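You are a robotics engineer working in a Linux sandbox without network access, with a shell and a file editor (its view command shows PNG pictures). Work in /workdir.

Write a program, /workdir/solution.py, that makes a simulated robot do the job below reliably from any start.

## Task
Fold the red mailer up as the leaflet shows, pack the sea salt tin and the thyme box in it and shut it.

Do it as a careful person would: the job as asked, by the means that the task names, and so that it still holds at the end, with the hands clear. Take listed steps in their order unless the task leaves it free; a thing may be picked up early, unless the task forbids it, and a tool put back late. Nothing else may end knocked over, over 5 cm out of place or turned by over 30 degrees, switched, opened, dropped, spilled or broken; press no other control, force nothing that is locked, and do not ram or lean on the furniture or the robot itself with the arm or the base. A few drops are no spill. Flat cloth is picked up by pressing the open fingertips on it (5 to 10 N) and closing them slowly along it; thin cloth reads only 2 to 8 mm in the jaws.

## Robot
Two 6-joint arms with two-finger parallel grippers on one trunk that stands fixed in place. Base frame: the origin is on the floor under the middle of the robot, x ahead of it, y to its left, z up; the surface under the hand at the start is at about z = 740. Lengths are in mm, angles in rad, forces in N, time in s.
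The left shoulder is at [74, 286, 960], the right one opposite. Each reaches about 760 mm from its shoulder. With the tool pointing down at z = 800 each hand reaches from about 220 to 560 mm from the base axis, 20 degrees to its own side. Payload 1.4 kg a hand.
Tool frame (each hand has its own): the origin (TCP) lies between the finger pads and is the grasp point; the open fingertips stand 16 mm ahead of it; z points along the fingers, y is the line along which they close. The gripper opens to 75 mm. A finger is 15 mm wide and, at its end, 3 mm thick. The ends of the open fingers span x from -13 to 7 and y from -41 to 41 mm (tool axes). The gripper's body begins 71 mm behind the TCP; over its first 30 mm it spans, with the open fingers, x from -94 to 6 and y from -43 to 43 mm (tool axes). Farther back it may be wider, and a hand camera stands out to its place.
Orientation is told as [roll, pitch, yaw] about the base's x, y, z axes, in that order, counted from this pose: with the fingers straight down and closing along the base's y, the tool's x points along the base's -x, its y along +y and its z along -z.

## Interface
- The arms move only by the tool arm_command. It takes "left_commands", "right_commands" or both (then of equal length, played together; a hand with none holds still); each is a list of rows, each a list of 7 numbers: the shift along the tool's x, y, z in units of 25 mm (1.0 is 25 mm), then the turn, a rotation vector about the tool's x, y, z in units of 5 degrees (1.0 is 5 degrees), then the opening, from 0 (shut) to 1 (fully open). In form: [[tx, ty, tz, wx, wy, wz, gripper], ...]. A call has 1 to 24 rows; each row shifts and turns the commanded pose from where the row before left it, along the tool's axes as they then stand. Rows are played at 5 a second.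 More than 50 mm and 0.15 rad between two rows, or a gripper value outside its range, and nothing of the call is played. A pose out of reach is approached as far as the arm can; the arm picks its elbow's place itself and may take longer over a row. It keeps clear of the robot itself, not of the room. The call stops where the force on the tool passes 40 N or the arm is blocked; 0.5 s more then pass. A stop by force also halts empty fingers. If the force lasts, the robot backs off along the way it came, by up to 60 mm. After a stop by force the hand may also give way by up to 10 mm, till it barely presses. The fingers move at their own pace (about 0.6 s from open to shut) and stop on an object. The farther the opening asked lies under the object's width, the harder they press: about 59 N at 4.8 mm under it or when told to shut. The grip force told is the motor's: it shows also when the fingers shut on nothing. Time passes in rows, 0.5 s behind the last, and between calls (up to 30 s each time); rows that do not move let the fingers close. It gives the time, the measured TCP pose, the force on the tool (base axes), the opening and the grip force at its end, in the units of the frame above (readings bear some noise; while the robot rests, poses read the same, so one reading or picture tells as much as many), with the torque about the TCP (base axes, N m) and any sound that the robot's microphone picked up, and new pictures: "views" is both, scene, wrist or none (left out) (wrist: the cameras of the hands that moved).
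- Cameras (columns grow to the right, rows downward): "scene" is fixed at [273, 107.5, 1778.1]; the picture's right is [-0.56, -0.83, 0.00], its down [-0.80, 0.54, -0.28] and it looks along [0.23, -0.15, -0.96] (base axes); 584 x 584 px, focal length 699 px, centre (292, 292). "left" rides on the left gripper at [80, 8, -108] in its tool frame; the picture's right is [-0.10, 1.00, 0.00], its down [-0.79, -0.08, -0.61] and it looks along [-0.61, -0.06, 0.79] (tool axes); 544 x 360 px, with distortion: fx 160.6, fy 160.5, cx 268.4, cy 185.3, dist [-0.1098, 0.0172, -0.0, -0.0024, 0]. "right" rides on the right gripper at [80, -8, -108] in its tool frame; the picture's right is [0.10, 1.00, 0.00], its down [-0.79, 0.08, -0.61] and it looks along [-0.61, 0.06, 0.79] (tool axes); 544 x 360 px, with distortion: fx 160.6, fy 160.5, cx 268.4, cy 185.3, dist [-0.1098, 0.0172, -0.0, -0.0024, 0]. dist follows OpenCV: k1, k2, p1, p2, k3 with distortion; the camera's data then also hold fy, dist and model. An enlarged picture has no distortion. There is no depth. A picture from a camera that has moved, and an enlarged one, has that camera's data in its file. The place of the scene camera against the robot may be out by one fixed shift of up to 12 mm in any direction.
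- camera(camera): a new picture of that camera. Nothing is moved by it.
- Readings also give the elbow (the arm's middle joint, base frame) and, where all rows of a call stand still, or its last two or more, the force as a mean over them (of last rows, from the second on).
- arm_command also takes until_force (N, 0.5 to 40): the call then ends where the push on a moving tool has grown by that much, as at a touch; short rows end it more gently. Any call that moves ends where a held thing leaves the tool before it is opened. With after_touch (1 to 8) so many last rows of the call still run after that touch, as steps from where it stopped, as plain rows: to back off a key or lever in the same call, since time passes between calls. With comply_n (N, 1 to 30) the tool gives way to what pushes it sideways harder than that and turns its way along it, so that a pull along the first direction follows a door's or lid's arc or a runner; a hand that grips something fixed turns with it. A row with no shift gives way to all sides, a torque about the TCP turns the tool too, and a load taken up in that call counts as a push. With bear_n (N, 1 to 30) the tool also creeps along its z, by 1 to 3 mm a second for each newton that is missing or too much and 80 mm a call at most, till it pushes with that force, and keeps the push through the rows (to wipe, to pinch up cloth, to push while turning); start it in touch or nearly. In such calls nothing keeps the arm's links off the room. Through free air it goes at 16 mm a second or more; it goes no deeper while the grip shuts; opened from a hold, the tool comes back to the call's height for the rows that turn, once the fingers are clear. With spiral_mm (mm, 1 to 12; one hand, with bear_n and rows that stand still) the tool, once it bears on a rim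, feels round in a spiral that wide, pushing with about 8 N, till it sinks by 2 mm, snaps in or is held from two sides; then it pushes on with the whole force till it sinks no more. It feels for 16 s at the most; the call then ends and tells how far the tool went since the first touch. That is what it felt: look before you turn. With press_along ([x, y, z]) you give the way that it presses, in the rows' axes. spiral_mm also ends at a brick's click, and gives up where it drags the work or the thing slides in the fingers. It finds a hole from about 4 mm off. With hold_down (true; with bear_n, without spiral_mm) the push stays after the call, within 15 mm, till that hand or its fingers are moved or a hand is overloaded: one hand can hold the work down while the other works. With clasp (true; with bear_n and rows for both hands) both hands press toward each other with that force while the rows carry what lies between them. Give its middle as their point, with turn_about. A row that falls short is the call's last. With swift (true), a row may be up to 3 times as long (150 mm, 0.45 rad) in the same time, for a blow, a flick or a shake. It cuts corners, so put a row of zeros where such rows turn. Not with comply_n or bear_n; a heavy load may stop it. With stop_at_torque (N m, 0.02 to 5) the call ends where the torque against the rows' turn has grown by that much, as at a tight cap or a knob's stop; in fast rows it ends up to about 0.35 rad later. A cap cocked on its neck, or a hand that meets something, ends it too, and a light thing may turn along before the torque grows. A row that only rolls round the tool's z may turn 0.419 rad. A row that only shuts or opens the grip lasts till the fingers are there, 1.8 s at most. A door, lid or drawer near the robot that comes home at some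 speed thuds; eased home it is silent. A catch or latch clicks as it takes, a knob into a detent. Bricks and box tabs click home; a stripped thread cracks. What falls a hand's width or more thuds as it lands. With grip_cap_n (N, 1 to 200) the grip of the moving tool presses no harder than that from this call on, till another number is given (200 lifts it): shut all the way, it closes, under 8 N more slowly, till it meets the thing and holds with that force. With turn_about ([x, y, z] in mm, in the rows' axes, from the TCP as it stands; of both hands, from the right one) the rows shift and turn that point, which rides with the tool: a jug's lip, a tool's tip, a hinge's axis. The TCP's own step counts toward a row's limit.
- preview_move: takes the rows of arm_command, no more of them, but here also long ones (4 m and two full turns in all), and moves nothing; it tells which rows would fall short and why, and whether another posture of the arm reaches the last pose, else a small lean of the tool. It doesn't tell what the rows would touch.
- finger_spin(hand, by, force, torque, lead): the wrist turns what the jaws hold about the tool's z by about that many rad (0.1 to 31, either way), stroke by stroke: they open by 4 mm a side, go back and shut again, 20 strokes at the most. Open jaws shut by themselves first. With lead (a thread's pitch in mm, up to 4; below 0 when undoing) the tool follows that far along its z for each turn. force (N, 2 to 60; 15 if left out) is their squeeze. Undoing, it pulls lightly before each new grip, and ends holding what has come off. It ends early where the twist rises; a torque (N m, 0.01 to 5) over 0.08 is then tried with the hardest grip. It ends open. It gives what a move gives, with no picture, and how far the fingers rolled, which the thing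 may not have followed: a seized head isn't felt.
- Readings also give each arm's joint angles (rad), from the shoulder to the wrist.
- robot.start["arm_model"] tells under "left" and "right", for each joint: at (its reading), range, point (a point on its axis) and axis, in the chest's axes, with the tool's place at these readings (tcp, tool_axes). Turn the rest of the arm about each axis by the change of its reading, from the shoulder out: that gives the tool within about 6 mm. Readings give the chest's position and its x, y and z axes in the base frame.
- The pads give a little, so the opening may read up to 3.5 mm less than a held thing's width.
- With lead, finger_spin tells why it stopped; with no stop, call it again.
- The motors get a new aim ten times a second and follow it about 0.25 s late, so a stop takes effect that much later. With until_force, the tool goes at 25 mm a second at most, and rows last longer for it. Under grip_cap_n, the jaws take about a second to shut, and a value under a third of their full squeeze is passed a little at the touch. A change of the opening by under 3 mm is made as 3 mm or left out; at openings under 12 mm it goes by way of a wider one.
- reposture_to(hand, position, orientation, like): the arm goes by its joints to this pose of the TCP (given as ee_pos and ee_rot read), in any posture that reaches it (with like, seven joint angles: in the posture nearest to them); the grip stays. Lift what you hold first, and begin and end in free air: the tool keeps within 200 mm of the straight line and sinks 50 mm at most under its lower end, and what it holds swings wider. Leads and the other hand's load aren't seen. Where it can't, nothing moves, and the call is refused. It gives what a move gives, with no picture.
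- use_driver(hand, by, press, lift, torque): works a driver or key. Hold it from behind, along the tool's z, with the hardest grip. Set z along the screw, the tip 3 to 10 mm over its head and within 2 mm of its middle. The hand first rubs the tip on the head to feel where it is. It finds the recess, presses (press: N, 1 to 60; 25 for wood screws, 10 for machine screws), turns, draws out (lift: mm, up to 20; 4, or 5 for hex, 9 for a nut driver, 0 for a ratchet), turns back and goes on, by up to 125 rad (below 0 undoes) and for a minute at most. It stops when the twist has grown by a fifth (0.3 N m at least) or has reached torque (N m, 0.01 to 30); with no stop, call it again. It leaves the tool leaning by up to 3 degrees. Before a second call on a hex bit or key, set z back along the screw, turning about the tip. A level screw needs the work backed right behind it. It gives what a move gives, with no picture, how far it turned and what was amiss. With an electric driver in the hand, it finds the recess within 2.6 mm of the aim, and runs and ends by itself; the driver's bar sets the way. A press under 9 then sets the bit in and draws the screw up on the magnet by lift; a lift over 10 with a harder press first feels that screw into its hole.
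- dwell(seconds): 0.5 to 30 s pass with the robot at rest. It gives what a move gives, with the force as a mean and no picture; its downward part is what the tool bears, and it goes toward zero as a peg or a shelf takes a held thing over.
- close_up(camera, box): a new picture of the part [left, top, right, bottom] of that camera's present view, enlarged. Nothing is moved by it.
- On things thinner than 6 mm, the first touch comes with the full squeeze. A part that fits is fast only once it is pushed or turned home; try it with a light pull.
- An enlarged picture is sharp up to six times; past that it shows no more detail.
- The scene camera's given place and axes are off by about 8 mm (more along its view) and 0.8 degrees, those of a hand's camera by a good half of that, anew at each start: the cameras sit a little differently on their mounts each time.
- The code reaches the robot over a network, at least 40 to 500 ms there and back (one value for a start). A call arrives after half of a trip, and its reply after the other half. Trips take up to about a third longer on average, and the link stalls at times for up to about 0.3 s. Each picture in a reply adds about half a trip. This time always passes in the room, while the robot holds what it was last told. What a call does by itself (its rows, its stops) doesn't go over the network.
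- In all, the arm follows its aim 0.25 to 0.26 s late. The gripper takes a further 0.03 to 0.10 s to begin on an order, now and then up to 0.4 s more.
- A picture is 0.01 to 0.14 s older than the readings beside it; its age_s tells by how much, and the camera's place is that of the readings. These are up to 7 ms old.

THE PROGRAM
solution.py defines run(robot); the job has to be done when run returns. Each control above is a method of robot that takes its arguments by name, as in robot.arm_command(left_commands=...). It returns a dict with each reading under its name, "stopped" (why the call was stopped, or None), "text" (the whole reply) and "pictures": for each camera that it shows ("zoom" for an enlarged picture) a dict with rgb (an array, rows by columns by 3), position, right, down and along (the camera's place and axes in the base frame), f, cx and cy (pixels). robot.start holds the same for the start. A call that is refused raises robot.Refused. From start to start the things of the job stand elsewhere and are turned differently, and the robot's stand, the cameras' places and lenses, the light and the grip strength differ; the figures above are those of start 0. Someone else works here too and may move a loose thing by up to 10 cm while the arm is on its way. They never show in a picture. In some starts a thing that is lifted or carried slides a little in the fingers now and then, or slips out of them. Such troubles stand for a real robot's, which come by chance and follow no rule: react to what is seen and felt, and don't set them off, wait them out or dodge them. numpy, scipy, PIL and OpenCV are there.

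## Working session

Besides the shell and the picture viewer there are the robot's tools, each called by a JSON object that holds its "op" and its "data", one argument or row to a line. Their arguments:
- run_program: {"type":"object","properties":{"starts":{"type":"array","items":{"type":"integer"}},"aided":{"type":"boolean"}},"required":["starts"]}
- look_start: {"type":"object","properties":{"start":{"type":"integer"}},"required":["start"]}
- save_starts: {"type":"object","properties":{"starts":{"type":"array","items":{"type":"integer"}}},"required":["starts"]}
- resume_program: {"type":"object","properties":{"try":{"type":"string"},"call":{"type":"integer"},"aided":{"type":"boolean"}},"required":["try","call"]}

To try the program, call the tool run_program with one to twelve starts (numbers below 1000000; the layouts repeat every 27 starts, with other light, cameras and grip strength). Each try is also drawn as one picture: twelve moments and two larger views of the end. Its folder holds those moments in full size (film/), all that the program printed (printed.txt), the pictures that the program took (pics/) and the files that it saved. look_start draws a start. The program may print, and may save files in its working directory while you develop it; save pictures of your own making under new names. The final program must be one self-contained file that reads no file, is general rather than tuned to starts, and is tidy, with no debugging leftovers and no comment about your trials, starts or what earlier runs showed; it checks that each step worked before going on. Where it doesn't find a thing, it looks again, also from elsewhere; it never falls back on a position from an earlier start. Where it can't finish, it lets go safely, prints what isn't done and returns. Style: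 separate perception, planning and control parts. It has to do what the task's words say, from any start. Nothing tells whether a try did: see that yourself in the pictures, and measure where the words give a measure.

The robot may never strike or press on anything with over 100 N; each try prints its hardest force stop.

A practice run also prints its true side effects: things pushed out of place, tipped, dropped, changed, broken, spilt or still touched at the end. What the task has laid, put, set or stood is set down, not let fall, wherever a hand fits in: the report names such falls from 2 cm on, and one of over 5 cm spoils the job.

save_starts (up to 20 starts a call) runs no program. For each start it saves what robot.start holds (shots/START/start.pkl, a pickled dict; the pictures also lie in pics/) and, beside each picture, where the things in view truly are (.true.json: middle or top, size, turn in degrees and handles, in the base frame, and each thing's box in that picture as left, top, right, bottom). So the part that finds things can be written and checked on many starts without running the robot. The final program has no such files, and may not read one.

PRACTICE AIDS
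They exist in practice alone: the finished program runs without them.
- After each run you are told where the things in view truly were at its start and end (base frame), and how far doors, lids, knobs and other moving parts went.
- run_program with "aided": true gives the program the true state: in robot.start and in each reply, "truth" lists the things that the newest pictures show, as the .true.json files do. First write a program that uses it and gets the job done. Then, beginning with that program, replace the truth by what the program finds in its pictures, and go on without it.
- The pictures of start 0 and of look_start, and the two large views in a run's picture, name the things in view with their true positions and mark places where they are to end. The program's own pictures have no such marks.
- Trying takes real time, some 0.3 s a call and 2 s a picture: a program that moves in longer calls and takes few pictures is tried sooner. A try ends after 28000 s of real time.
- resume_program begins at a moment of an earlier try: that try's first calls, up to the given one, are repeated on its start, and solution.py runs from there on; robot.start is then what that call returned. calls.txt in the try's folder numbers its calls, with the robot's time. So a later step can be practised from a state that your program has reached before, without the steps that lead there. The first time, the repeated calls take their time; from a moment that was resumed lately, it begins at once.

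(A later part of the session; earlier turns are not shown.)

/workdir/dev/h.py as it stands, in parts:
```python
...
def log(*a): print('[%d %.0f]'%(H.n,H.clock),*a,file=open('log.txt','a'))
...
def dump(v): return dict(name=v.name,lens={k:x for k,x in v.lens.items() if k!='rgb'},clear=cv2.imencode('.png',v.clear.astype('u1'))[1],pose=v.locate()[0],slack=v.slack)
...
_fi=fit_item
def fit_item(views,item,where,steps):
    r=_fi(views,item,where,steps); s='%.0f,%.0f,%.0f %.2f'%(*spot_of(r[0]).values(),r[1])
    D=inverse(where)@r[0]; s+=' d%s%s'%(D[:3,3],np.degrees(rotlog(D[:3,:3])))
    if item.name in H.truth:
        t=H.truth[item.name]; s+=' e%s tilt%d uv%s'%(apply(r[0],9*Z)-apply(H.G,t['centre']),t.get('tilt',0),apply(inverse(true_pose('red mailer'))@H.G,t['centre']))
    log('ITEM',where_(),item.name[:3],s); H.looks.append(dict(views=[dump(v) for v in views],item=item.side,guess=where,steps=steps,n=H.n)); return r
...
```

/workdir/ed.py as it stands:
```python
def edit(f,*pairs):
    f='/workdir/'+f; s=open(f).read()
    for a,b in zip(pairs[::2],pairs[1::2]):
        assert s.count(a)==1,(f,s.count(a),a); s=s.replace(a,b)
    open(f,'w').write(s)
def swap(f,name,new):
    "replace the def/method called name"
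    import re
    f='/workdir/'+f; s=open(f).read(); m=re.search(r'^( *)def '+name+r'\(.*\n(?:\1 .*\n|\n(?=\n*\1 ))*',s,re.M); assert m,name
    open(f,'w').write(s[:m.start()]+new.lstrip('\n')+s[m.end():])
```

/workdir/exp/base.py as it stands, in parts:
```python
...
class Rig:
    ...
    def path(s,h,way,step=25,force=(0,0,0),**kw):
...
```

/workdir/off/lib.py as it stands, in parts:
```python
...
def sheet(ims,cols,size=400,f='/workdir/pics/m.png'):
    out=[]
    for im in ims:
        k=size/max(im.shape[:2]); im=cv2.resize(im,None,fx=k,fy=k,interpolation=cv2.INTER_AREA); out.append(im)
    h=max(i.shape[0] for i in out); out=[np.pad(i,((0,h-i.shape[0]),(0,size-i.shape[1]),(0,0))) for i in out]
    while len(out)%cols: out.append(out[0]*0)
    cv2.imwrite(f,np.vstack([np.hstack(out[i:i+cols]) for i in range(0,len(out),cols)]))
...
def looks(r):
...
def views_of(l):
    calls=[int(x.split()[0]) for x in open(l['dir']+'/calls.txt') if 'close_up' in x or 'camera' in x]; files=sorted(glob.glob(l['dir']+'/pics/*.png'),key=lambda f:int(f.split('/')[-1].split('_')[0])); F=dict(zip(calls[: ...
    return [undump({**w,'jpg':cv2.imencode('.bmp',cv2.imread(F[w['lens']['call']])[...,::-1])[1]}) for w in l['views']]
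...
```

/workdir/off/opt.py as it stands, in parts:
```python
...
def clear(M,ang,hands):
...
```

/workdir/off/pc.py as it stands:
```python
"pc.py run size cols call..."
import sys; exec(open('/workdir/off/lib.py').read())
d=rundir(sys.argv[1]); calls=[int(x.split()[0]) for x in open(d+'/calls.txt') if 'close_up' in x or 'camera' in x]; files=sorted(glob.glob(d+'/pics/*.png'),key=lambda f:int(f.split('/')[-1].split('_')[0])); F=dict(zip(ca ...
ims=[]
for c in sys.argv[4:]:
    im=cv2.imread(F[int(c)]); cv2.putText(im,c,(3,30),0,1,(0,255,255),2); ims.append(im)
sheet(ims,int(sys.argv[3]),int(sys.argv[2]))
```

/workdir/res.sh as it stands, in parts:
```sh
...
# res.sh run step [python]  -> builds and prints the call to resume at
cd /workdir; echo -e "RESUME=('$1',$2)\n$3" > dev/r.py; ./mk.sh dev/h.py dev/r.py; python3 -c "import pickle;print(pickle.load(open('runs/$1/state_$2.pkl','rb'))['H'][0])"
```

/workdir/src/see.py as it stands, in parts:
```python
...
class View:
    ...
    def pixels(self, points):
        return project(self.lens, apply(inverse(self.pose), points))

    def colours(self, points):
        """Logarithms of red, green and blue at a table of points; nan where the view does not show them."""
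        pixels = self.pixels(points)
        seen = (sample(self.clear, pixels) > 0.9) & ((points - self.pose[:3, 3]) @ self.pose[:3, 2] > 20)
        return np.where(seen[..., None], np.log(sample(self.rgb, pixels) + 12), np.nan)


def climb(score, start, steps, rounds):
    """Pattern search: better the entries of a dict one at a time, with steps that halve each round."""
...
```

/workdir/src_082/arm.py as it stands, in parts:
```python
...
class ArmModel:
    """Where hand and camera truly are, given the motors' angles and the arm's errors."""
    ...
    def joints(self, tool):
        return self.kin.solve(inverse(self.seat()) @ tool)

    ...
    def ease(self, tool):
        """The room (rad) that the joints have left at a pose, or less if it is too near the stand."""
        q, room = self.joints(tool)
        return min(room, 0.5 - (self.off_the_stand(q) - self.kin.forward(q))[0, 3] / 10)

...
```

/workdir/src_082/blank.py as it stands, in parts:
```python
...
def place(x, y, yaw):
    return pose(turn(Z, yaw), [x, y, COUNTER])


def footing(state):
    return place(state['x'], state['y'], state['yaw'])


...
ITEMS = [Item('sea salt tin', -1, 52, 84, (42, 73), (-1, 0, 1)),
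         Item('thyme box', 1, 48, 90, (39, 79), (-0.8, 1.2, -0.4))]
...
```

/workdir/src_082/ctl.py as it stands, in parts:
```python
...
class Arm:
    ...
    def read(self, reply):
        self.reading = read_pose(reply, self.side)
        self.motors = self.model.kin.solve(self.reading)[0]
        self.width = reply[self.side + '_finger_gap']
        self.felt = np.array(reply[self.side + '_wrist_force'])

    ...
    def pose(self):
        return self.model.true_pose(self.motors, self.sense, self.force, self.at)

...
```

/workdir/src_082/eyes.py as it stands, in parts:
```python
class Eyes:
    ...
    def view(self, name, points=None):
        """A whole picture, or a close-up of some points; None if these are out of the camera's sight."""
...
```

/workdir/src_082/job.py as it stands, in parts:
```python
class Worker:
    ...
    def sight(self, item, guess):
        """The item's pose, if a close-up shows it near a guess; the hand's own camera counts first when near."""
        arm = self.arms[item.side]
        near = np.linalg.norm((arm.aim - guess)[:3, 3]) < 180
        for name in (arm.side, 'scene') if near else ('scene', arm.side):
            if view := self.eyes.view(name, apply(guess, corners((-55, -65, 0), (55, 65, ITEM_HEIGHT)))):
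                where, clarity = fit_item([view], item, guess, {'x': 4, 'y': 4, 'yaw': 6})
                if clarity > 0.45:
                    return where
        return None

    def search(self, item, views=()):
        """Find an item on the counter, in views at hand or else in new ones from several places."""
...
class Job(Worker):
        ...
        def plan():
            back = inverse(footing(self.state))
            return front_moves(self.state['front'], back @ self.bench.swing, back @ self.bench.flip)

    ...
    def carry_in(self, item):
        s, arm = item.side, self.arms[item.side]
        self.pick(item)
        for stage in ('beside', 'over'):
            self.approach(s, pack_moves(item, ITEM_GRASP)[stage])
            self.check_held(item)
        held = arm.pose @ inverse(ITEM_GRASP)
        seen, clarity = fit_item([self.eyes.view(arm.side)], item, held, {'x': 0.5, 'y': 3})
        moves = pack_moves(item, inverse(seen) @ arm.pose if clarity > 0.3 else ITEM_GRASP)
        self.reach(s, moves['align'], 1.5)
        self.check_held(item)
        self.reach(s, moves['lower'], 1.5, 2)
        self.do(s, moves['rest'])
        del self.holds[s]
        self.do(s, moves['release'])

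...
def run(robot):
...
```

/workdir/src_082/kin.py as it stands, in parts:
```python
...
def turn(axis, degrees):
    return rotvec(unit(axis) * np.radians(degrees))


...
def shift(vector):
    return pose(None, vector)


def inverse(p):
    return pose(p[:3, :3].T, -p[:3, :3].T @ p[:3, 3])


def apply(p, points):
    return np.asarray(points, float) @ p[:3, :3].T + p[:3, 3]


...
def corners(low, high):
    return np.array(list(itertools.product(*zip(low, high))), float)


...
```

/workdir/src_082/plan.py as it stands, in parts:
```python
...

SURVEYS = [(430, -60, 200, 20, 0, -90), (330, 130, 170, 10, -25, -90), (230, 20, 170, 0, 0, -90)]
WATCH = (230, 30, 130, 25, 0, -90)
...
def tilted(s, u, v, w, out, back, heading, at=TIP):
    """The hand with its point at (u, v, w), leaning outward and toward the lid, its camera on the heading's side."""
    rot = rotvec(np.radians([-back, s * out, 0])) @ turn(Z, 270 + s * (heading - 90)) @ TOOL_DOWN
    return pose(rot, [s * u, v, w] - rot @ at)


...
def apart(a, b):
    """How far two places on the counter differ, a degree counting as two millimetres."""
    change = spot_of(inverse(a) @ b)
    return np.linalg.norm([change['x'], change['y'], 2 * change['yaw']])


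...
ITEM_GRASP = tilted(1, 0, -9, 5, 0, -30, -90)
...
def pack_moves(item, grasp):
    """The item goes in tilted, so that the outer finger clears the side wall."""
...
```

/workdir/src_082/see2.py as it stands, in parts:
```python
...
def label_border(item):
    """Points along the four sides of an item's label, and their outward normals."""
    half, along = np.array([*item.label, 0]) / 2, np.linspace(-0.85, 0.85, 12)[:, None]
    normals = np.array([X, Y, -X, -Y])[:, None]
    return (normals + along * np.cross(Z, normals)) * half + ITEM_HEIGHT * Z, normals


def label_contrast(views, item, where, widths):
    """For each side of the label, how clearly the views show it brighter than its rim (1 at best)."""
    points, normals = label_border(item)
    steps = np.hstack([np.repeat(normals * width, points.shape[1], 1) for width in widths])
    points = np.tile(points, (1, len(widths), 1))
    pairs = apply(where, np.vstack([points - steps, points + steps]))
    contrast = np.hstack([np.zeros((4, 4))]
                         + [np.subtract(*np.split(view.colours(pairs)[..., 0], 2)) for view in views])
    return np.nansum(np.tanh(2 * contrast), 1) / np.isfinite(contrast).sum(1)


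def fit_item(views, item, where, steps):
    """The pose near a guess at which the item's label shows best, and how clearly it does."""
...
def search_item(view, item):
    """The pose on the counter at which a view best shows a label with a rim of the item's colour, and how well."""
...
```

```bash
cd /workdir && grep "ITEM.*sea" runs/082_start41/log.txt | tail -2 | cut -c1-170; sed -n 38,64p runs/082_start56/calls.txt | awk '{printf "%s:%s ",$1,$4}'; python3 off/pc.py 082_start56 420 3 41 44 46 49 51 54; cat off/lib.py | head -30
```

```text
[445 828] ITEM search:5 thy 600,-375,8 0.87 d[0. 0. 0.][0.  0.  1.5] e[-0.5  0.5  0. ] tilt0 uv[373. 178.   9.]
[462 853] ITEM search:5 thy 562,-379,7 0.87 d[-0.5 -1.5  0. ][0.  0.  0.8] e[-0.4  0.5  0. ] tilt0 uv[377. 140.   9.]
38:camera 39:arm_command 40:camera 41:camera 42:close_up 43:arm_command 44:camera 45:camera 46:camera 47:arm_command 48:camera 49:camera 50:camera 51:arm_command 52:camera 53:camera 54:camera 55:arm_command 56:arm_command 57:arm_command 58:arm_command 59:arm_command 60:close_up 61:close_up 62:close_up 63:arm_command 64:camera import pickle,sys,time,os
os.environ['OMP_NUM_THREADS']=os.environ['OPENBLAS_NUM_THREADS']='1'
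for _f in 'kin blank arm see see2 plan ctl'.split():
    if os.path.exists(f'/workdir/src/{_f}.py'): exec(compile(open(f'/workdir/src/{_f}.py').read(),_f,'exec'))
np.set_printoptions(precision=2,suppress=True,linewidth=200)
def overlay(v,state,text=''):
    im=v.lens['rgb'][...,::-1].copy(); im[v.clear<.5]=im[v.clear<.5]*.6+[70,30,0]
    if state:
        poses=frame(state)@np.array(list(panel_poses(state).values())); k,P,o=red_borders(v,poses)
        if len(P):
            for p,d in zip(v.pixels(P),border_offsets(v,P,o,2)[0]): cv2.circle(im,tuple((p*8).round().astype(int).tolist()),10,(0,255,0) if abs(d)<1.5 else (255,0,255),-1,cv2.LINE_AA,3)
    cv2.putText(im,text,(3,20),0,.7,(0,255,255),2); return im
def sheet(ims,cols,size=400,f='/workdir/pics/m.png'):
    out=[]
    for im in ims:
        k=size/max(im.shape[:2]); im=cv2.resize(im,None,fx=k,fy=k,interpolation=cv2.INTER_AREA); out.append(im)
    h=max(i.shape[0] for i in out); out=[np.pad(i,((0,h-i.shape[0]),(0,size-i.shape[1]),(0,0))) for i in out]
    while len(out)%cols: out.append(out[0]*0)
    cv2.imwrite(f,np.vstack([np.hstack(out[i:i+cols]) for i in range(0,len(out),cols)]))
def undump(w):
    v=View(w['name'],{**w['lens'],'rgb':cv2.imdecode(w['jpg'],1)},lambda p=w['pose']:(p,None),[]); v.clear=cv2.imdecode(w['clear'],0).astype('f'); v.slack=w.get('slack',1)
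    v.vote=cv2.resize(np.where(v.red>RED,1,-v.clear).astype('f'),None,fx=1/3,fy=1/3,interpolation=cv2.INTER_AREA); return v
def load58(n):
    d=pickle.load(open(f'/workdir/runs/058_start{n}/data.pkl','rb')); d['V']=[undump(w) for w in d['V']]; d['W']=[undump(w) for w in d['W']]; return d
import glob
def rundir(r): return sorted(glob.glob('/workdir/runs/'+(r if '_' in str(r) else '*_start%s'%r)))[-1]
def looks(r):
    d=rundir(r); L=pickle.load(open(d+'/looks.pkl','rb'))
    for l in L:
        l['dir']=dTraceback (most recent call last):
  File "/workdir/off/pc.py", line 6, in <module>
    im=cv2.imread(F[int(c)]); cv2.putText(im,c,(3,30),0,1,(0,255,255),2); ims.append(im)
                  ~^^^^^^^^
KeyError: 51
```

View /workdir/pics/m.png

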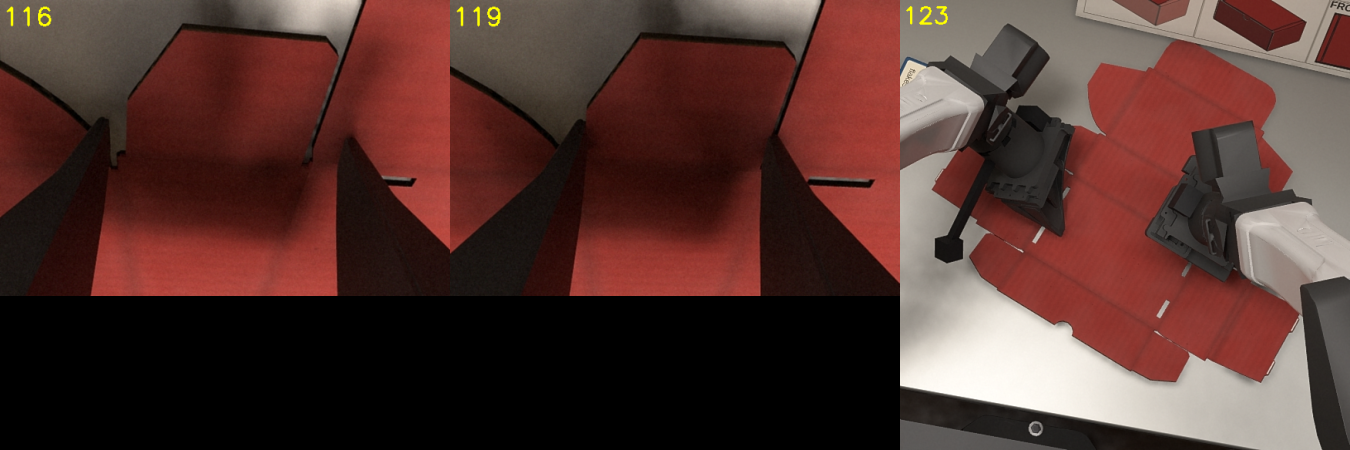

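```bash
cd /workdir && grep "ITEM [a-z_:0-9]* sea" runs/082_start41/log.txt | tail -1 | cut -c1-170; python3 off/pc.py 082_start56 420 3 44 48 52 46 50 54; sed -n 30,45p off/lib.py; sed -n '/^class View/,/^def /p' src/see.py
```

```text
[427 802] ITEM peek:4 sea 429,28,-90 0.78 d[ 1.5 -1.   0. ][0. 0. 0.] e[-0.2 -0.7  0. ] tilt0 uv[-32.   8.  12.]
        l['dir']=d
        if 'more' in l and d.split('/')[-1]<'066':
            k={k:v for k,v in l['more'][0].items() if (l['last']['top',k[1]]>80 if len(k)==2 else min(l['last']['top',1],l['last']['top',-1])>80)}
            if l.get('truth') and 88.5<l['truth'].get('front',89 if 'ear' in l['where'] else 0)<91: k['front']=89.5
            l['more']=(k|{('top',s):0 for s in(-1,1) if ('top',s) not in k and ('top',s) not in l['expected']},*l['more'][1:])
    return L
def views_of(l):
    calls=[int(x.split()[0]) for x in open(l['dir']+'/calls.txt') if 'close_up' in x or 'camera' in x]; files=sorted(glob.glob(l['dir']+'/pics/*.png'),key=lambda f:int(f.split('/')[-1].split('_')[0])); F=dict(zip(calls[::-1],files[::-1]))
    return [undump({**w,'jpg':cv2.imencode('.bmp',cv2.imread(F[w['lens']['call']])[...,::-1])[1]}) for w in l['views']]
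def wire(v,st,im,col=(255,255,0)):
    for p in footprint({**FLAT,**st}): cv2.polylines(im,[(v.pixels(p)*8).round().clip(-3e4,3e4).astype('i4')],True,col,1,cv2.LINE_AA,3)
    return im
class View:
    """A picture, the place of its camera, how unsure that is, and which part the robot does not hide."""

    SHRINK = 3

    def __init__(self, name, picture, locate, solids, slack=1):
        self.name, self.lens, self.locate, self.slack = name, picture, locate, slack
        self.pose = locate()[0]
        self.rgb = cv2.GaussianBlur(picture['rgb'].astype(np.float32), (0, 0), 0.7)
        r, g, b = np.moveaxis(self.rgb, -1, 0)
        self.red = (r - 2 * g + b) / (r + g + 40)
        self.clear = np.ones_like(r)
        for solid in solids:
            local = apply(inverse(self.pose), solid)
            if np.linalg.norm(local.mean(0)) > 60 and local[:, 2].max() > 10:
                paint(self.clear, project(picture, local), 0)
        self.clear = cv2.erode(self.clear, np.ones((7, 7)), borderValue=0)
        vote = np.where(self.red > RED, 1, -self.clear).astype(np.float32)
        self.vote = cv2.resize(vote, None, fx=1 / self.SHRINK, fy=1 / self.SHRINK, interpolation=cv2.INTER_AREA)

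    def pixels(self, points):
        return project(self.lens, apply(inverse(self.pose), points))

    def colours(self, points):
        """Logarithms of red, green and blue at a table of points; nan where the view does not show them."""
        pixels = self.pixels(points)
        seen = (sample(self.clear, pixels) > 0.9) & ((points - self.pose[:3, 3]) @ self.pose[:3, 2] > 20)
        return np.where(seen[..., None], np.log(sample(self.rgb, pixels) + 12), np.nan)


def climb(score, start, steps, rounds):
```

View /workdir/pics/m.png

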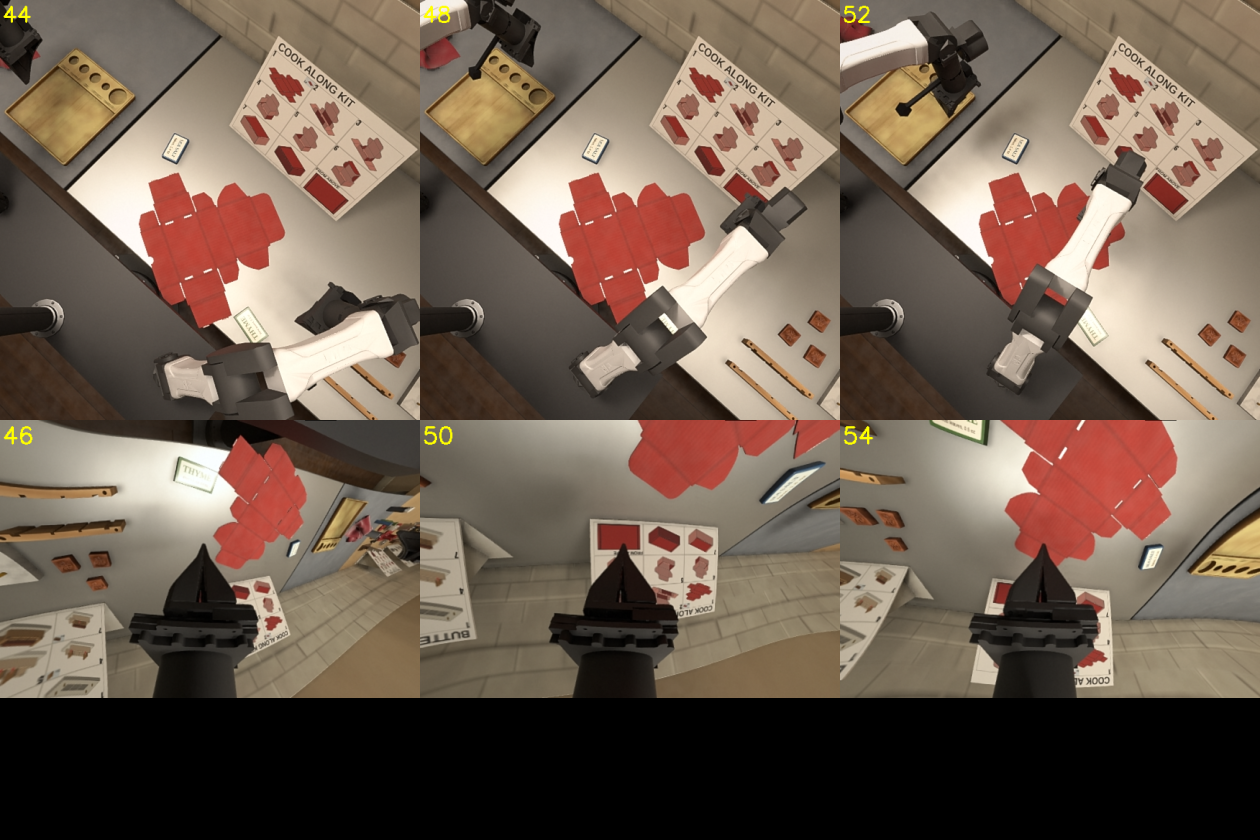

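```bash
cd /workdir; cat > off/si.py <<'EOF'
"search_item on all calibration views: si.py run..."
import sys; exec(open('/workdir/off/lib.py').read())
for r in sys.argv[1:]:
    l=[l for l in looks(r) if 'cal' in l][0]; V=views_of(l); t=l['truth']['red mailer']; G=footing(l['cal'])@inverse(place(*t['centre'][:2],t['yaw'])); t0=time.time()
    for it in ITEMS:
        p=apply(G,l['truth'][it.name]['centre']); good=[];bad=[]
        for k,v in enumerate(V):
            w,m=search_item(v,it); (good if np.linalg.norm((w[:3,3]-p)[:2])<20 else bad).append((round(float(m),2),k))
        print(r,it.name[:3],p[:2].round(),' '.join('%s%d:%.2f'%(V[k].name[0],k,m) for m,k in sorted(good)[::-1][:7]),'| bad',sorted(bad)[-2:],'%.0fs'%(time.time()-t0),flush=True)
EOF
python3 off/si.py 082_start56 082_start43 082_start46 & python3 off/si.py 082_start31 082_start32 082_start74; wait; tail -38 src/see2.py
```

```text
082_start56 sea [491. 102.] l7:0.56 l3:0.55 l4:0.51 r15:0.50 r16:0.45 s21:0.40 s0:0.40 | bad [(0.01, 9), (0.05, 8)] 40s
082_start31 sea [314. 343.] s21:0.45 s0:0.45 l8:0.44 l1:0.40 l11:0.38 l10:0.27 r19:0.25 | bad [(0.03, 17), (0.04, 13)] 40s
082_start56 thy [ 258. -388.] r15:0.19 l10:0.18 r2:0.13 r20:0.11 l11:0.10 l1:0.10 | bad [(0.11, 12), (0.12, 16)] 80s
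082_start31 thy [ 509. -264.] s0:0.59 s21:0.58 r19:0.53 l7:0.49 r14:0.38 l5:0.28 l3:0.26 | bad [(0.03, 13), (0.03, 17)] 81s
082_start43 sea [746. 228.] s21:0.60 s0:0.60 r15:0.17 r12:0.16 l5:0.10 r18:0.06 r17:0.05 | bad [(0.07, 13), (0.07, 16)] 40s
082_start32 sea [286. 330.] s21:0.62 s0:0.62 l1:0.27 l11:0.25 r19:0.21 r2:0.12 r20:0.11 | bad [(0.06, 7), (0.07, 8)] 40s
082_start43 thy [ 474. -281.] r19:0.49 s21:0.41 s0:0.40 l5:0.28 l9:0.19 l3:0.18 l8:0.16 | bad [(0.07, 12), (0.08, 1)] 80s
082_start32 thy [ 456. -303.] s0:0.65 s21:0.64 r19:0.59 l7:0.29 l5:0.25 l3:0.21 l8:0.20 | bad [(0.08, 2), (0.08, 20)] 80s
082_start46 sea [396. 194.] s21:0.46 s0:0.45 r14:0.31 l8:0.30 l10:0.27 l6:0.16 r16:0.12 | bad [(0.08, 1), (0.08, 11)] 40s
082_start74 sea [588. 114.] s0:0.82 s21:0.81 l7:0.57 r16:0.39 r12:0.36 r15:0.35 l5:0.29 | bad [(0.05, 10), (0.06, 14)] 41s
082_start46 thy [ 525. -393.] s21:0.57 r19:0.57 s0:0.56 l5:0.19 l3:0.17 l9:0.16 l8:0.15 | bad [(0.04, 6), (0.06, 15)] 81s
082_start74 thy [ 486. -398.] r19:0.62 s21:0.55 s0:0.54 l5:0.27 l8:0.14 l3:0.14 l10:0.13 | bad [(0.09, 16), (0.12, 7)] 81s
                          cv2.filter2D(hue, -1, rim / rim.sum() - margin / margin.sum()))
        match = np.minimum(contrast, 3 * tint)
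        found.append((place(*points.reshape(-1, 3)[match.argmax(), :2], yaw), match.max()))
    return max(found, key=lambda pair: pair[1])


def cell_of(points):
    cells = np.round((points[:, :2] - MAP[0, 0, :2]) / CELL).astype(int)
    return tuple(cells.clip(0, np.subtract(MAP.shape[:2], 1)).T)


def cover(points, margin=0):
    """The cells of the map within a margin of the points' convex hull."""
    mask = np.ones(MAP.shape[:2], np.uint8)
    paint(mask, (points[:, 1::-1] - MAP[0, 0, 1::-1]) / CELL, 0)
    return room_from(mask == 0) <= margin


def room_from(mask):
    """For each cell of the map, the distance to the nearest cell of the mask."""
    return CELL * cv2.distanceTransform(np.uint8(~mask), cv2.DIST_L2, 5)


def map_counter(views, state, places):
    """The x of the counter's near edge, and the cells taken by things that are no part of the job."""
    colours = cv2.medianBlur(mosaic(views, MAP), 5)
    light = colours.mean(2)
    coloured = np.ptp(colours, axis=2) > 0.25
    profile = np.median(light[:, 60:-60], 1)[:90]
    edge = MAP[2 + np.argmax(profile[4:] - profile[:-4]), 0, 0]
    taken = (cv2.morphologyEx(light.clip(0), cv2.MORPH_TOPHAT, np.ones((41, 1))) > 0.17) | coloured
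    taken &= MAP[..., 0] > edge + 16
    for outline in footprint(state):
        taken &= ~cover(outline, 12)
    for where in places:
        taken &= ~cover(where[None, :3, 3], 80)
    count, labels = cv2.connectedComponents(np.uint8(taken))
    return edge, taken & (np.bincount(labels[coloured], minlength=count)[labels] > 30)
```

```bash
cd /workdir && cat > off/fi.py <<'EOF'
"item fits: positives, glare, negatives"
import sys; exec(open('/workdir/off/lib.py').read())
rng=np.random.default_rng(0); out=[]
for d in sorted(glob.glob('/workdir/runs/'+sys.argv[1])):
    for l in looks(d.split('/')[-1]):
        if 'item' not in l or 'yaw' not in l['steps']: continue
        it=ITEMS[l['item']>0]; v=views_of(l)[0]; w,c=fit_item([v],it,l['guess'],l['steps'])
        def sides(w):
            points, normals = label_border(it); st=np.hstack([np.repeat(normals*k,12,1) for k in(.7,1.5,2.5)]); p=np.tile(points,(1,3,1))
            return np.subtract(*np.split(v.colours(apply(w,np.vstack([p-st,p+st])))[...,0],2))
        out.append(('pos' if c>.45 else 'low',sides(w),0))
        if c<.45: continue
        for k in range(3):
            g=w@shift([[0,rng.choice([-1,1])*rng.uniform(25,70),0],turn(Z,rng.uniform(0,360))@X*rng.uniform(30,100)][k>0])@pose(turn(Z,rng.normal(0,8)))
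            w2,_=fit_item([v],it,g,l['steps'])
            if apart(w,w2)>8: out.append(('neg',sides(w2),apart(w,w2)))
        v.rgb=(255-(255-v.rgb)*.25+cv2.GaussianBlur(rng.normal(0,4,v.rgb.shape),(0,0),.7)).astype('f'); w2,_=fit_item([v],it,l['guess'],l['steps']); out.append(('glare',sides(w2),apart(w,w2)))
pickle.dump(out,open('/tmp/fi_%s.pkl'%sys.argv[1][:3],'wb'))
EOF
python3 off/fi.py '082*' & python3 off/fi.py '071*'; wait; python3 - <<'EOF'
import pickle,numpy as np
np.set_printoptions(precision=2,suppress=True,linewidth=200)
D=pickle.load(open('/tmp/fi_082.pkl','rb'))+pickle.load(open('/tmp/fi_071.pkl','rb'))
def per(c,g): return np.nansum(np.tanh(g*c),1)/(np.isfinite(c).sum(1)+4)
def gain(c): return 1/np.clip(np.nanpercentile(np.r_[c.ravel(),0],75)*.6,.08,.5)
for name,f in dict(mean2=lambda c:per(c,2).mean(),mean8=lambda c:per(c,8).mean(),third8=lambda c:np.sort(per(c,8))[1],min8=lambda c:per(c,8).min(),ad=lambda c:per(c,gain(c)).mean(),ad3=lambda c:np.sort(per(c,gain(c)))[1]).items():
    print(name,*['%s(%d)%s'%(k,len(x),np.percentile(x,p)) for k,p in(('pos',[0,5,50]),('glare',[0,5,50]),('neg',[50,95,99,100]),('low',[50,90,100])) for x in [[f(c) for kk,c,e in D if kk==k]]])
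print(np.percentile([e for k,c,e in D if k=='glare'],[50,90,100]))
EOF
cat > /tmp/t1.py <<'EOF'
import pickle
for _f in 'kin blank arm see see2 plan'.split(): exec(compile(open(f'/workdir/src/{_f}.py').read(),_f,'exec'))
st=pickle.load(open('/workdir/shots/9/start.pkl','rb')); R=ArmModel('right',st)
for p in SURVEYS+[(440,40,200,10,0,0),(420,30,180,10,0,-20),(400,60,180,10,-10,-20)]: print(p,R.ease(place(385,0,-90)@tilted(1,*p)),R.joints(place(385,0,-90)@tilted(1,*p))[0].round(2))
EOF
python3 /tmp/t1.py
```

```text
mean2 pos(172)[0.6  0.68 0.8 ] glare(172)[0.1  0.14 0.21] neg(502)[0.21 0.4  0.46 0.61] low(23)[0.23 0.33 0.34]
mean8 pos(172)[0.66 0.85 0.9 ] glare(172)[0.35 0.48 0.64] neg(502)[0.24 0.46 0.57 0.79] low(23)[0.37 0.49 0.53]
third8 pos(172)[0.84 0.88 0.9 ] glare(172)[0.39 0.47 0.64] neg(502)[0.08 0.46 0.59 0.89] low(23)[0.05 0.19 0.4 ]
min8 pos(172)[-0.04  0.7   0.9 ] glare(172)[-0.03  0.23  0.54] neg(502)[-0.02  0.07  0.29  0.54] low(23)[0.   0.1  0.13]
ad pos(172)[0.61 0.7  0.81] glare(172)[0.47 0.62 0.75] neg(502)[0.25 0.42 0.47 0.61] low(23)[0.35 0.43 0.44]
ad3 pos(172)[0.64 0.73 0.82] glare(172)[0.51 0.62 0.76] neg(502)[0.07 0.31 0.5  0.66] low(23)[0.03 0.13 0.24]
[0.  1.5 4. ]
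(430, -60, 200, 20, 0, -90) 0.08724555085575147 [-0.55  0.43  1.47  1.45  1.28 -0.58]
(330, 130, 170, 10, -25, -90) 0.5 [-0.15  0.5   1.46  0.78  1.34 -0.1 ]
(230, 20, 170, 0, 0, -90) 0.31074619791194635 [0.18 0.51 1.42 1.23 1.57 0.18]
(440, 40, 200, 10, 0, 0) 0.12609542487818293 [-0.34  0.48  1.32  1.41  1.41 -1.91]
(420, 30, 180, 10, 0, -20) 0.21636293621534985 [-0.29  0.48  1.41  1.32  1.41 -1.52]
(400, 60, 180, 10, -10, -20) 0.43519911606108996 [-0.24  0.4   1.53  1.1   1.36 -1.45]
```

```bash
cd /workdir && grep -H "ITEM carry_in" runs/082*/log.txt runs/071*/log.txt | sed 's/runs\///; s/\/log.txt:/ /; s/ITEM carry_in:7//; s/\[0. 0. 0.\]//' | awk '{$5=""; print}' | cut -c1-110 | head -24; python3 off/pc.py 082_start41 544 2 487 $(grep "ITEM carry_in:7 sea" runs/082_start41/log.txt | sed 's/\[\([0-9]*\) .*/\1/')
```

```text
082_start30 [525 987] sea  0.52 d[0.4 1.5 0. ] e[ 0.9 0.1 -0.3] tilt11 uv[-31. -15. 90.]
082_start30 [564 1036] thy  0.45 d[-1.6 1.5 -0. ] e[ 2.6 -0.7 -0.8] tilt12 uv[ 30. -20. 90.]
082_start31 [431 852] sea  0.47 d[1.8 1.5 0. ] e[0.6 2.9 0.2] tilt12 uv[-31.3 -18.5 89. ]
082_start31 [480 922] thy  0.41 d[-0.9 4.5 0. ] e[-0.3 0.7 -0.2] tilt11 uv[ 28.8 -14.5 89. ]
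082_start32 [498 964] sea  0.37 d[0.1 3. 0. ] e[ 6. 1.2 -2.4] tilt12 uv[-30. -20. 90.]
082_start32 [541 1016] thy  0.39 d[-1.4 0. 0. ] e[ 2.8 0.9 -0.7] tilt11 uv[ 31. -20. 90.]
082_start41 [415 786] sea  0.34 d[-0.2 0.8 -0. ] e[-0.3 -0.8 0.2] tilt12 uv[-35.3 -18.4 88. ]
082_start41 [487 885] thy  0.30 d[ 0.4 -5.6 0. ] e[-5.9 -0.8 1.7] tilt12 uv[ 32. -19. 86.]
082_start43 [495 871] sea  0.24 d[-0.5 8.2 0. ] e[ 1.8 1.4 -4.7] tilt12 uv[-31.8 -13.6 92. ]
082_start43 [536 916] thy  0.36 d[ 1.1 -2.3 0. ] e[ 1.7 -1.9 1.8] tilt13 uv[ 33.2 -21.3 88. ]
082_start46 [423 775] sea  0.40 d[0.2 6.8 0. ] e[ 3.5 -0.3 -1.6] tilt12 uv[-34. -15. 89.]
082_start46 [478 840] thy  0.48 d[-1.1 5.2 0. ] e[ 0.5 -0.7 -0.7] tilt12 uv[ 31. -16. 89.]
082_start48 [460 819] sea  0.25 d[ 1.4 -8.6 0. ] e[ 0.6 0.6 -0.5] tilt12 uv[-32.5 -28.4 90. ]
082_start48 [501 864] thy  0.37 d[-0.7 0. 0. ] e[ 3.3 -0.3 -0.8] tilt12 uv[ 30.6 -20.5 88. ]
082_start52 [393 727] sea  0.36 d[ 1.4 13.5 0. ] e[ 7.8 -0.3 -2.1] tilt12 uv[-33. -12. 90.]
082_start52 [433 771] thy  0.49 d[-0.9 1.1 0. ] e[ 1.5 -0.5 -1.2] tilt11 uv[ 31. -19. 90.]
082_start74 [485 970] sea  0.36 d[ 1.7 7.5 -0. ] e[ 6.2 -0.3 -2.9] tilt12 uv[-32. -14. 92.]
082_start74 [523 1023] thy  0.33 d[ 2.8 -6. -0. ] e[-6. -2. 5.2] tilt12 uv[ 32. -19. 83.]
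071_start13 [435 773] sea  0.41 d[ 1.6 11.2 0. ] e[ 2. 2.1 -2. ] tilt12 uv[-28. -8. 91.]
071_start13 [478 821] thy  0.35 d[0.4 7.1 0. ] e[-0.2 -1.6 -1.4] tilt12 uv[31.2 -9.5 92. ]
071_start17 [412 712] sea  0.40 d[1.3 4.5 0. ] e[ 5.6 2.5 -2. ] tilt11 uv[-28.4 -20.5 90. ]
071_start17 [453 756] thy  0.48 d[-0.4 2.6 0. ] e[ 2.3 -1.2 0.1] tilt11 uv[ 31.7 -17.6 88. ]
071_start18 [466 838] sea  0.38 d[0.1 9.4 0. ] e[ 6.8 0.8 -2.8] tilt12 uv[-32. -17. 92.]
071_start18 [524 914] thy  0.24 d[ 1.9 -15. 0. ] e[-17.1 -2.5 4.9] tilt12 uv[ 30. -16. 83.]
```

View /workdir/pics/m.png

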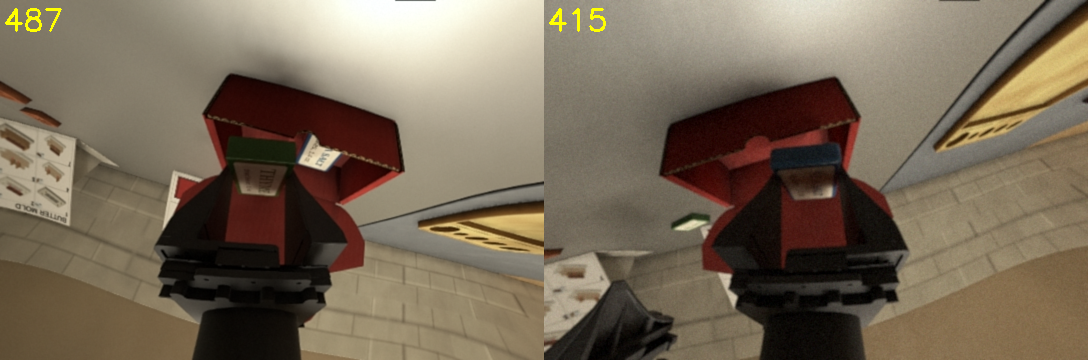

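```bash
cd /workdir; cat > off/ih.py <<'EOF'
"in-hand fits"
import sys,re; exec(open('/workdir/off/lib.py').read())
def cases():
    out=[]
    for d in sorted(glob.glob('/workdir/runs/069_*')+glob.glob('/workdir/runs/071_*')+glob.glob('/workdir/runs/082_*')):
        lg=open(d+'/log.txt').read()
        for l in looks(d.split('/')[-1]):
            if 'item' not in l or 'yaw' in l['steps']: continue
            m=re.search(r'\[%d \d+\] ITEM carry_in.* d\[(.*?)\].* e\[(.*?)\]'%l['n'],lg); dd,e=(np.array(x.split(),float) for x in m.groups())
            out.append((views_of(l)[0],ITEMS[l['item']>0],l['guess'],apply(l['guess'],dd+9*Z)-e))
    return out
if __name__=='__main__':
    K=cases(); T=np.array([apply(inverse(g),t)-9*Z for v,it,g,t in K]); print(len(K),'true offsets mean',T.mean(0),'sd',T.std(0),np.sort(T[:,1]).round(0))
    for steps in (dict(x=.5,y=3),dict(x=.5,y=3,z=1),dict(x=.5,y=3,z=1,yaw=1)):
        E=[]
        for v,it,g,t in K:
            w,c=fit_item([v],it,g,steps); E.append([*(g[:3,:3].T@(apply(w,9*Z)-t)),c])
        E=np.array(E); print(steps,E.mean(0),E.std(0),np.abs(E).max(0))
    ims=[]
    for v,it,g,t in K[-8:]:
        w=g.copy(); w[:3,3]+=t-apply(g,9*Z); im=cv2.resize(np.clip(v.rgb[...,::-1]*2+(1-v.clear[...,None])*[40,0,0],0,255).astype('u1'),None,fx=3,fy=3)
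        for p in v.pixels(apply(w,np.vstack([label_border(it)[0].reshape(-1,3),corners((-it.width/2,-it.length/2,0),(it.width/2,it.length/2,18))]))): cv2.circle(im,tuple((p*3+1).astype(int).tolist()),2,(0,255,255),-1)
        ims.append(im[380:650,620:980])
    sheet(ims,4,300)
EOF
python3 off/ih.py
```

```text
48 true offsets mean [0.19 0.92 0.27] sd [1.61 3.34 2.1 ] [-9. -4. -4. -3. -3. -3. -3. -2. -2. -2. -2. -1. -1. -1. -1. -0. -0.  0.  0.  0.  0.  1.  1.  1.  1.  1.  1.  1.  1.  1.  1.  1.  2.  2.  2.  3.  3.  3.  3.  4.  5.  5.  5.  6.  6.  6.  7.  9.]
{'x': 0.5, 'y': 3} [ 0.34  0.97 -0.27  0.39] [1.33 4.57 2.1  0.08] [ 3.49 17.11  4.88  0.55]
{'x': 0.5, 'y': 3, 'z': 1} [ 0.31  0.61 -0.11  0.41] [1.25 3.9  1.6  0.08] [ 3.49 17.11  4.76  0.55]
{'x': 0.5, 'y': 3, 'z': 1, 'yaw': 1} [ 0.18  0.76 -0.14  0.42] [1.41 3.75 1.6  0.08] [ 3.49 17.11  4.76  0.55]
```

View /workdir/pics/m.png

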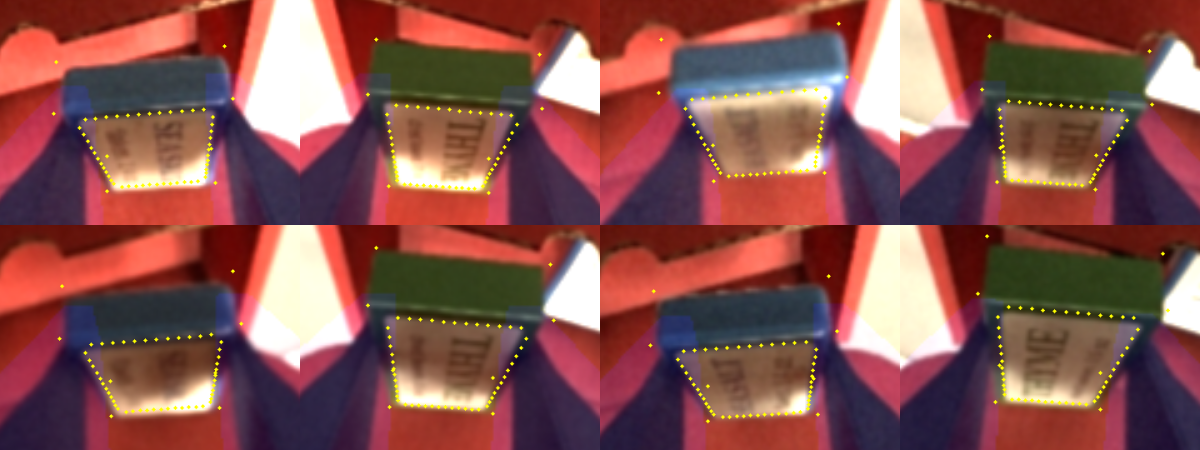

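```bash
cd /workdir && cat > /tmp/e5.py <<'EOF'
import sys; sys.path.insert(0,'/workdir')
from ed import *
swap('src/see2.py','label_contrast','''def label_contrast(view, item, where, widths):
    """Along the four sides of the label, how much brighter than its rim a view shows it; nan where it is hidden."""
    points, normals = label_border(item)
    steps = np.hstack([np.repeat(normals * width, points.shape[1], 1) for width in widths])
    points = np.tile(points, (1, len(widths), 1))
    pairs = apply(where, np.vstack([points - steps, points + steps]))
    return np.hstack([np.zeros((4, 4)), np.subtract(*np.split(view.colours(pairs)[..., 0], 2))])


def clarity(contrast, scale=0.5):
    return np.nanmean(np.tanh(contrast / scale), 1).mean()


# Steps (x, y, z, yaw) in which an item is sought. In the hand, the second is along the camera's line of sight.
LYING = np.array([(4, 0, 0, 0), (0, 4, 0, 0), (0, 0, 0, 6)])
IN_HAND = np.array([(0, 0, 2, 0), (0, 4, -1.8, 0), (1, 0, 0, 0), (0, 0, 0, 1)])
''')
swap('src/see2.py','fit_item','''def fit_item(view, item, where, steps):
    """The pose near a guess at which the item's label shows best, and how clearly it does, allowing for glare."""
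    def moved(counts):
        *way, yaw = list(counts.values()) @ steps
        return where @ pose(turn(Z, yaw), way)

    def contrast(counts, widths=(0.7, 1.5, 2.5)):
        return label_contrast(view, item, moved(counts), widths)

    ones = dict.fromkeys(range(len(steps)), 1)
    grid = [{**dict.fromkeys(ones, 0), 0: a, 1: b} for a in range(-4, 5) for b in range(-5, 6)]
    seeds = sorted(grid, key=lambda counts: clarity(contrast(counts, (2, 3, 4))))[-4:]
    fits = [climb(lambda counts: clarity(contrast(counts)), seed, ones, 4) for seed in seeds]
    best = max(fits, key=lambda fit: fit[1])[0]
    return moved(best), clarity(contrast(best), np.clip(0.6 * np.nanpercentile(contrast(best), 75), 0.08, 0.5))
''')
edit('src/job.py', """                where, clarity = fit_item([view], item, guess, {'x': 4, 'y': 4, 'yaw': 6})
                if clarity > 0.45:""", """                where, clear = fit_item(view, item, guess, LYING)
                if clear > 0.5:""",
"""        seen, clarity = fit_item([self.eyes.view(arm.side)], item, held, {'x': 0.5, 'y': 3})
        moves = pack_moves(item, inverse(seen) @ arm.pose if clarity > 0.3 else ITEM_GRASP)""",
"""        seen, clear = fit_item(self.eyes.view(arm.side), item, held, IN_HAND)
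        moves = pack_moves(item, inverse(seen) @ arm.pose if clear > 0.35 else ITEM_GRASP)""")
edit('src/plan.py', "SURVEYS = [(430, -60, 200, 20, 0, -90), (330, 130, 170, 10, -25, -90), (230, 20, 170, 0, 0, -90)]",
"""SURVEYS = [(430, -60, 200, 20, 0, -90), (400, 60, 180, 10, -10, -20), (330, 130, 170, 10, -25, -90),
           (230, -30, 170, 5, 0, -90)]""")
edit('dev/h.py', "def fit_item(views,item,where,steps):\n    r=_fi(views,item,where,steps);", "def fit_item(view,item,where,steps):\n    views=[view]; r=_fi(view,item,where,steps);")
edit('off/ih.py', "for steps in (dict(x=.5,y=3),dict(x=.5,y=3,z=1),dict(x=.5,y=3,z=1,yaw=1)):", "for steps in (IN_HAND,IN_HAND[:3],IN_HAND[:3]*[[.7],[1],[1]]):", "fit_item([v],", "fit_item(v,", "print(steps,E.mean(0),E.std(0),np.abs(E).max(0))", "print(E.mean(0),E.std(0),np.abs(E).max(0),np.sort(E[:,3])[:4],E[np.abs(E[:,1])>4][:,[1,3]].ravel())")
EOF
python3 /tmp/e5.py; sed -n '/^def climb/,/^def /p' src/see.py | head -18; python3 off/ih.py | tail -3; python3 - <<'EOF'
import pickle
for _f in 'kin blank arm see see2 plan'.split(): exec(compile(open(f'/workdir/src/{_f}.py').read(),_f,'exec'))
st=pickle.load(open('/workdir/shots/9/start.pkl','rb')); R=ArmModel('right',st)
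print([round(R.ease(place(385,0,-90)@tilted(1,*p)),2) for p in SURVEYS])
EOF
```

```text
def climb(score, start, steps, rounds):
    """Pattern search: better the entries of a dict one at a time, with steps that halve each round."""
    best, top = dict(start), score(start)
    for level in range(rounds):
        for _ in range(4):
            before = top
            for key, sign in itertools.product(steps, (1, -1)):
                while (value := score(trial := {**best, key: best[key] + sign * steps[key] / 2 ** level})) > top:
                    best, top = trial, value
            if top == before:
                break
    return best, top


@functools.lru_cache(8)
def folded_corners(angles):
[ 0.03  0.87 -0.04  0.6 ] [1.23 5.26 2.19 0.06] [ 3.42 21.41  8.6   0.7 ] [0.4  0.49 0.49 0.5 ] [  4.4    0.55   4.31   0.58  -5.3    0.49   4.69   0.63  -5.18   0.68  -4.79   0.59  11.11   0.65 -21.41   0.49   8.09   0.65   8.7    0.4    4.1    0.62  -5.3    0.54  10.68   0.64  -8.89   0.5
   7.58   0.61   5.2    0.5 ]
[-0.09  1.18  0.07  0.6 ] [1.16 5.29 2.07 0.06] [ 3.82 21.91  8.73  0.7 ] [0.47 0.47 0.49 0.5 ] [  7.9    0.56   4.31   0.57  13.8    0.67  -6.68   0.67  -4.79   0.59  11.11   0.65 -21.91   0.49   8.59   0.64  -5.3    0.55  10.68   0.63   6.61   0.58   5.2    0.52]
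[np.float64(0.09), np.float64(0.44), np.float64(0.5), np.float64(0.41)]
```

```bash
cd /workdir; cat > off/ih2.py <<'EOF'
import sys,re; exec(open('/workdir/off/lib.py').read())
def cases():
    out=[]
    for d in sorted(glob.glob('/workdir/runs/069_*')+glob.glob('/workdir/runs/071_*')+glob.glob('/workdir/runs/082_*')):
        lg=open(d+'/log.txt').read(); L=looks(d.split('/')[-1])
        for p,l in zip(L,L[1:]):
            if 'item' not in l or 'yaw' in l['steps']: continue
            m=re.search(r'\[%d \d+\] ITEM carry_in.* d\[(.*?)\].* e\[(.*?)\]'%l['n'],lg); dd,e=(np.array(x.split(),float) for x in m.groups())
            V=views_of(p); own=views_of(l)[0]
            out.append((dict(own=own,**{'s' if v.name=='scene' else 'z' if v.name==own.name else 'o':v for v in V}),ITEMS[l['item']>0],l['guess'],apply(l['guess'],dd+9*Z)-e))
    return out
K=cases()
if __name__=='__main__':
    ims=[]
    for key in 'so':
      for V,it,g,t in K[-6:]:
        v=V[key]; w=g.copy(); w[:3,3]+=t-apply(g,9*Z); im=np.clip(v.rgb[...,::-1]*1.5+(1-v.clear[...,None])*[50,0,0],0,255).astype('u1')
        P=v.pixels(apply(w,np.vstack([label_border(it)[0][:,::3].reshape(-1,3),corners((-it.width/2,-it.length/2,0),(it.width/2,it.length/2,18))])))
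        for p in P: cv2.circle(im,tuple(p.round().astype(int).tolist()),1,(0,255,255),-1)
        c=P.mean(0).astype(int); r=int(np.ptp(P,axis=0).max()*.7); ims.append(im[max(0,c[1]-r):c[1]+r,max(0,c[0]-r):c[0]+r])
    sheet(ims,6,200)
EOF
python3 off/ih2.py
```

```text
(no output)
```

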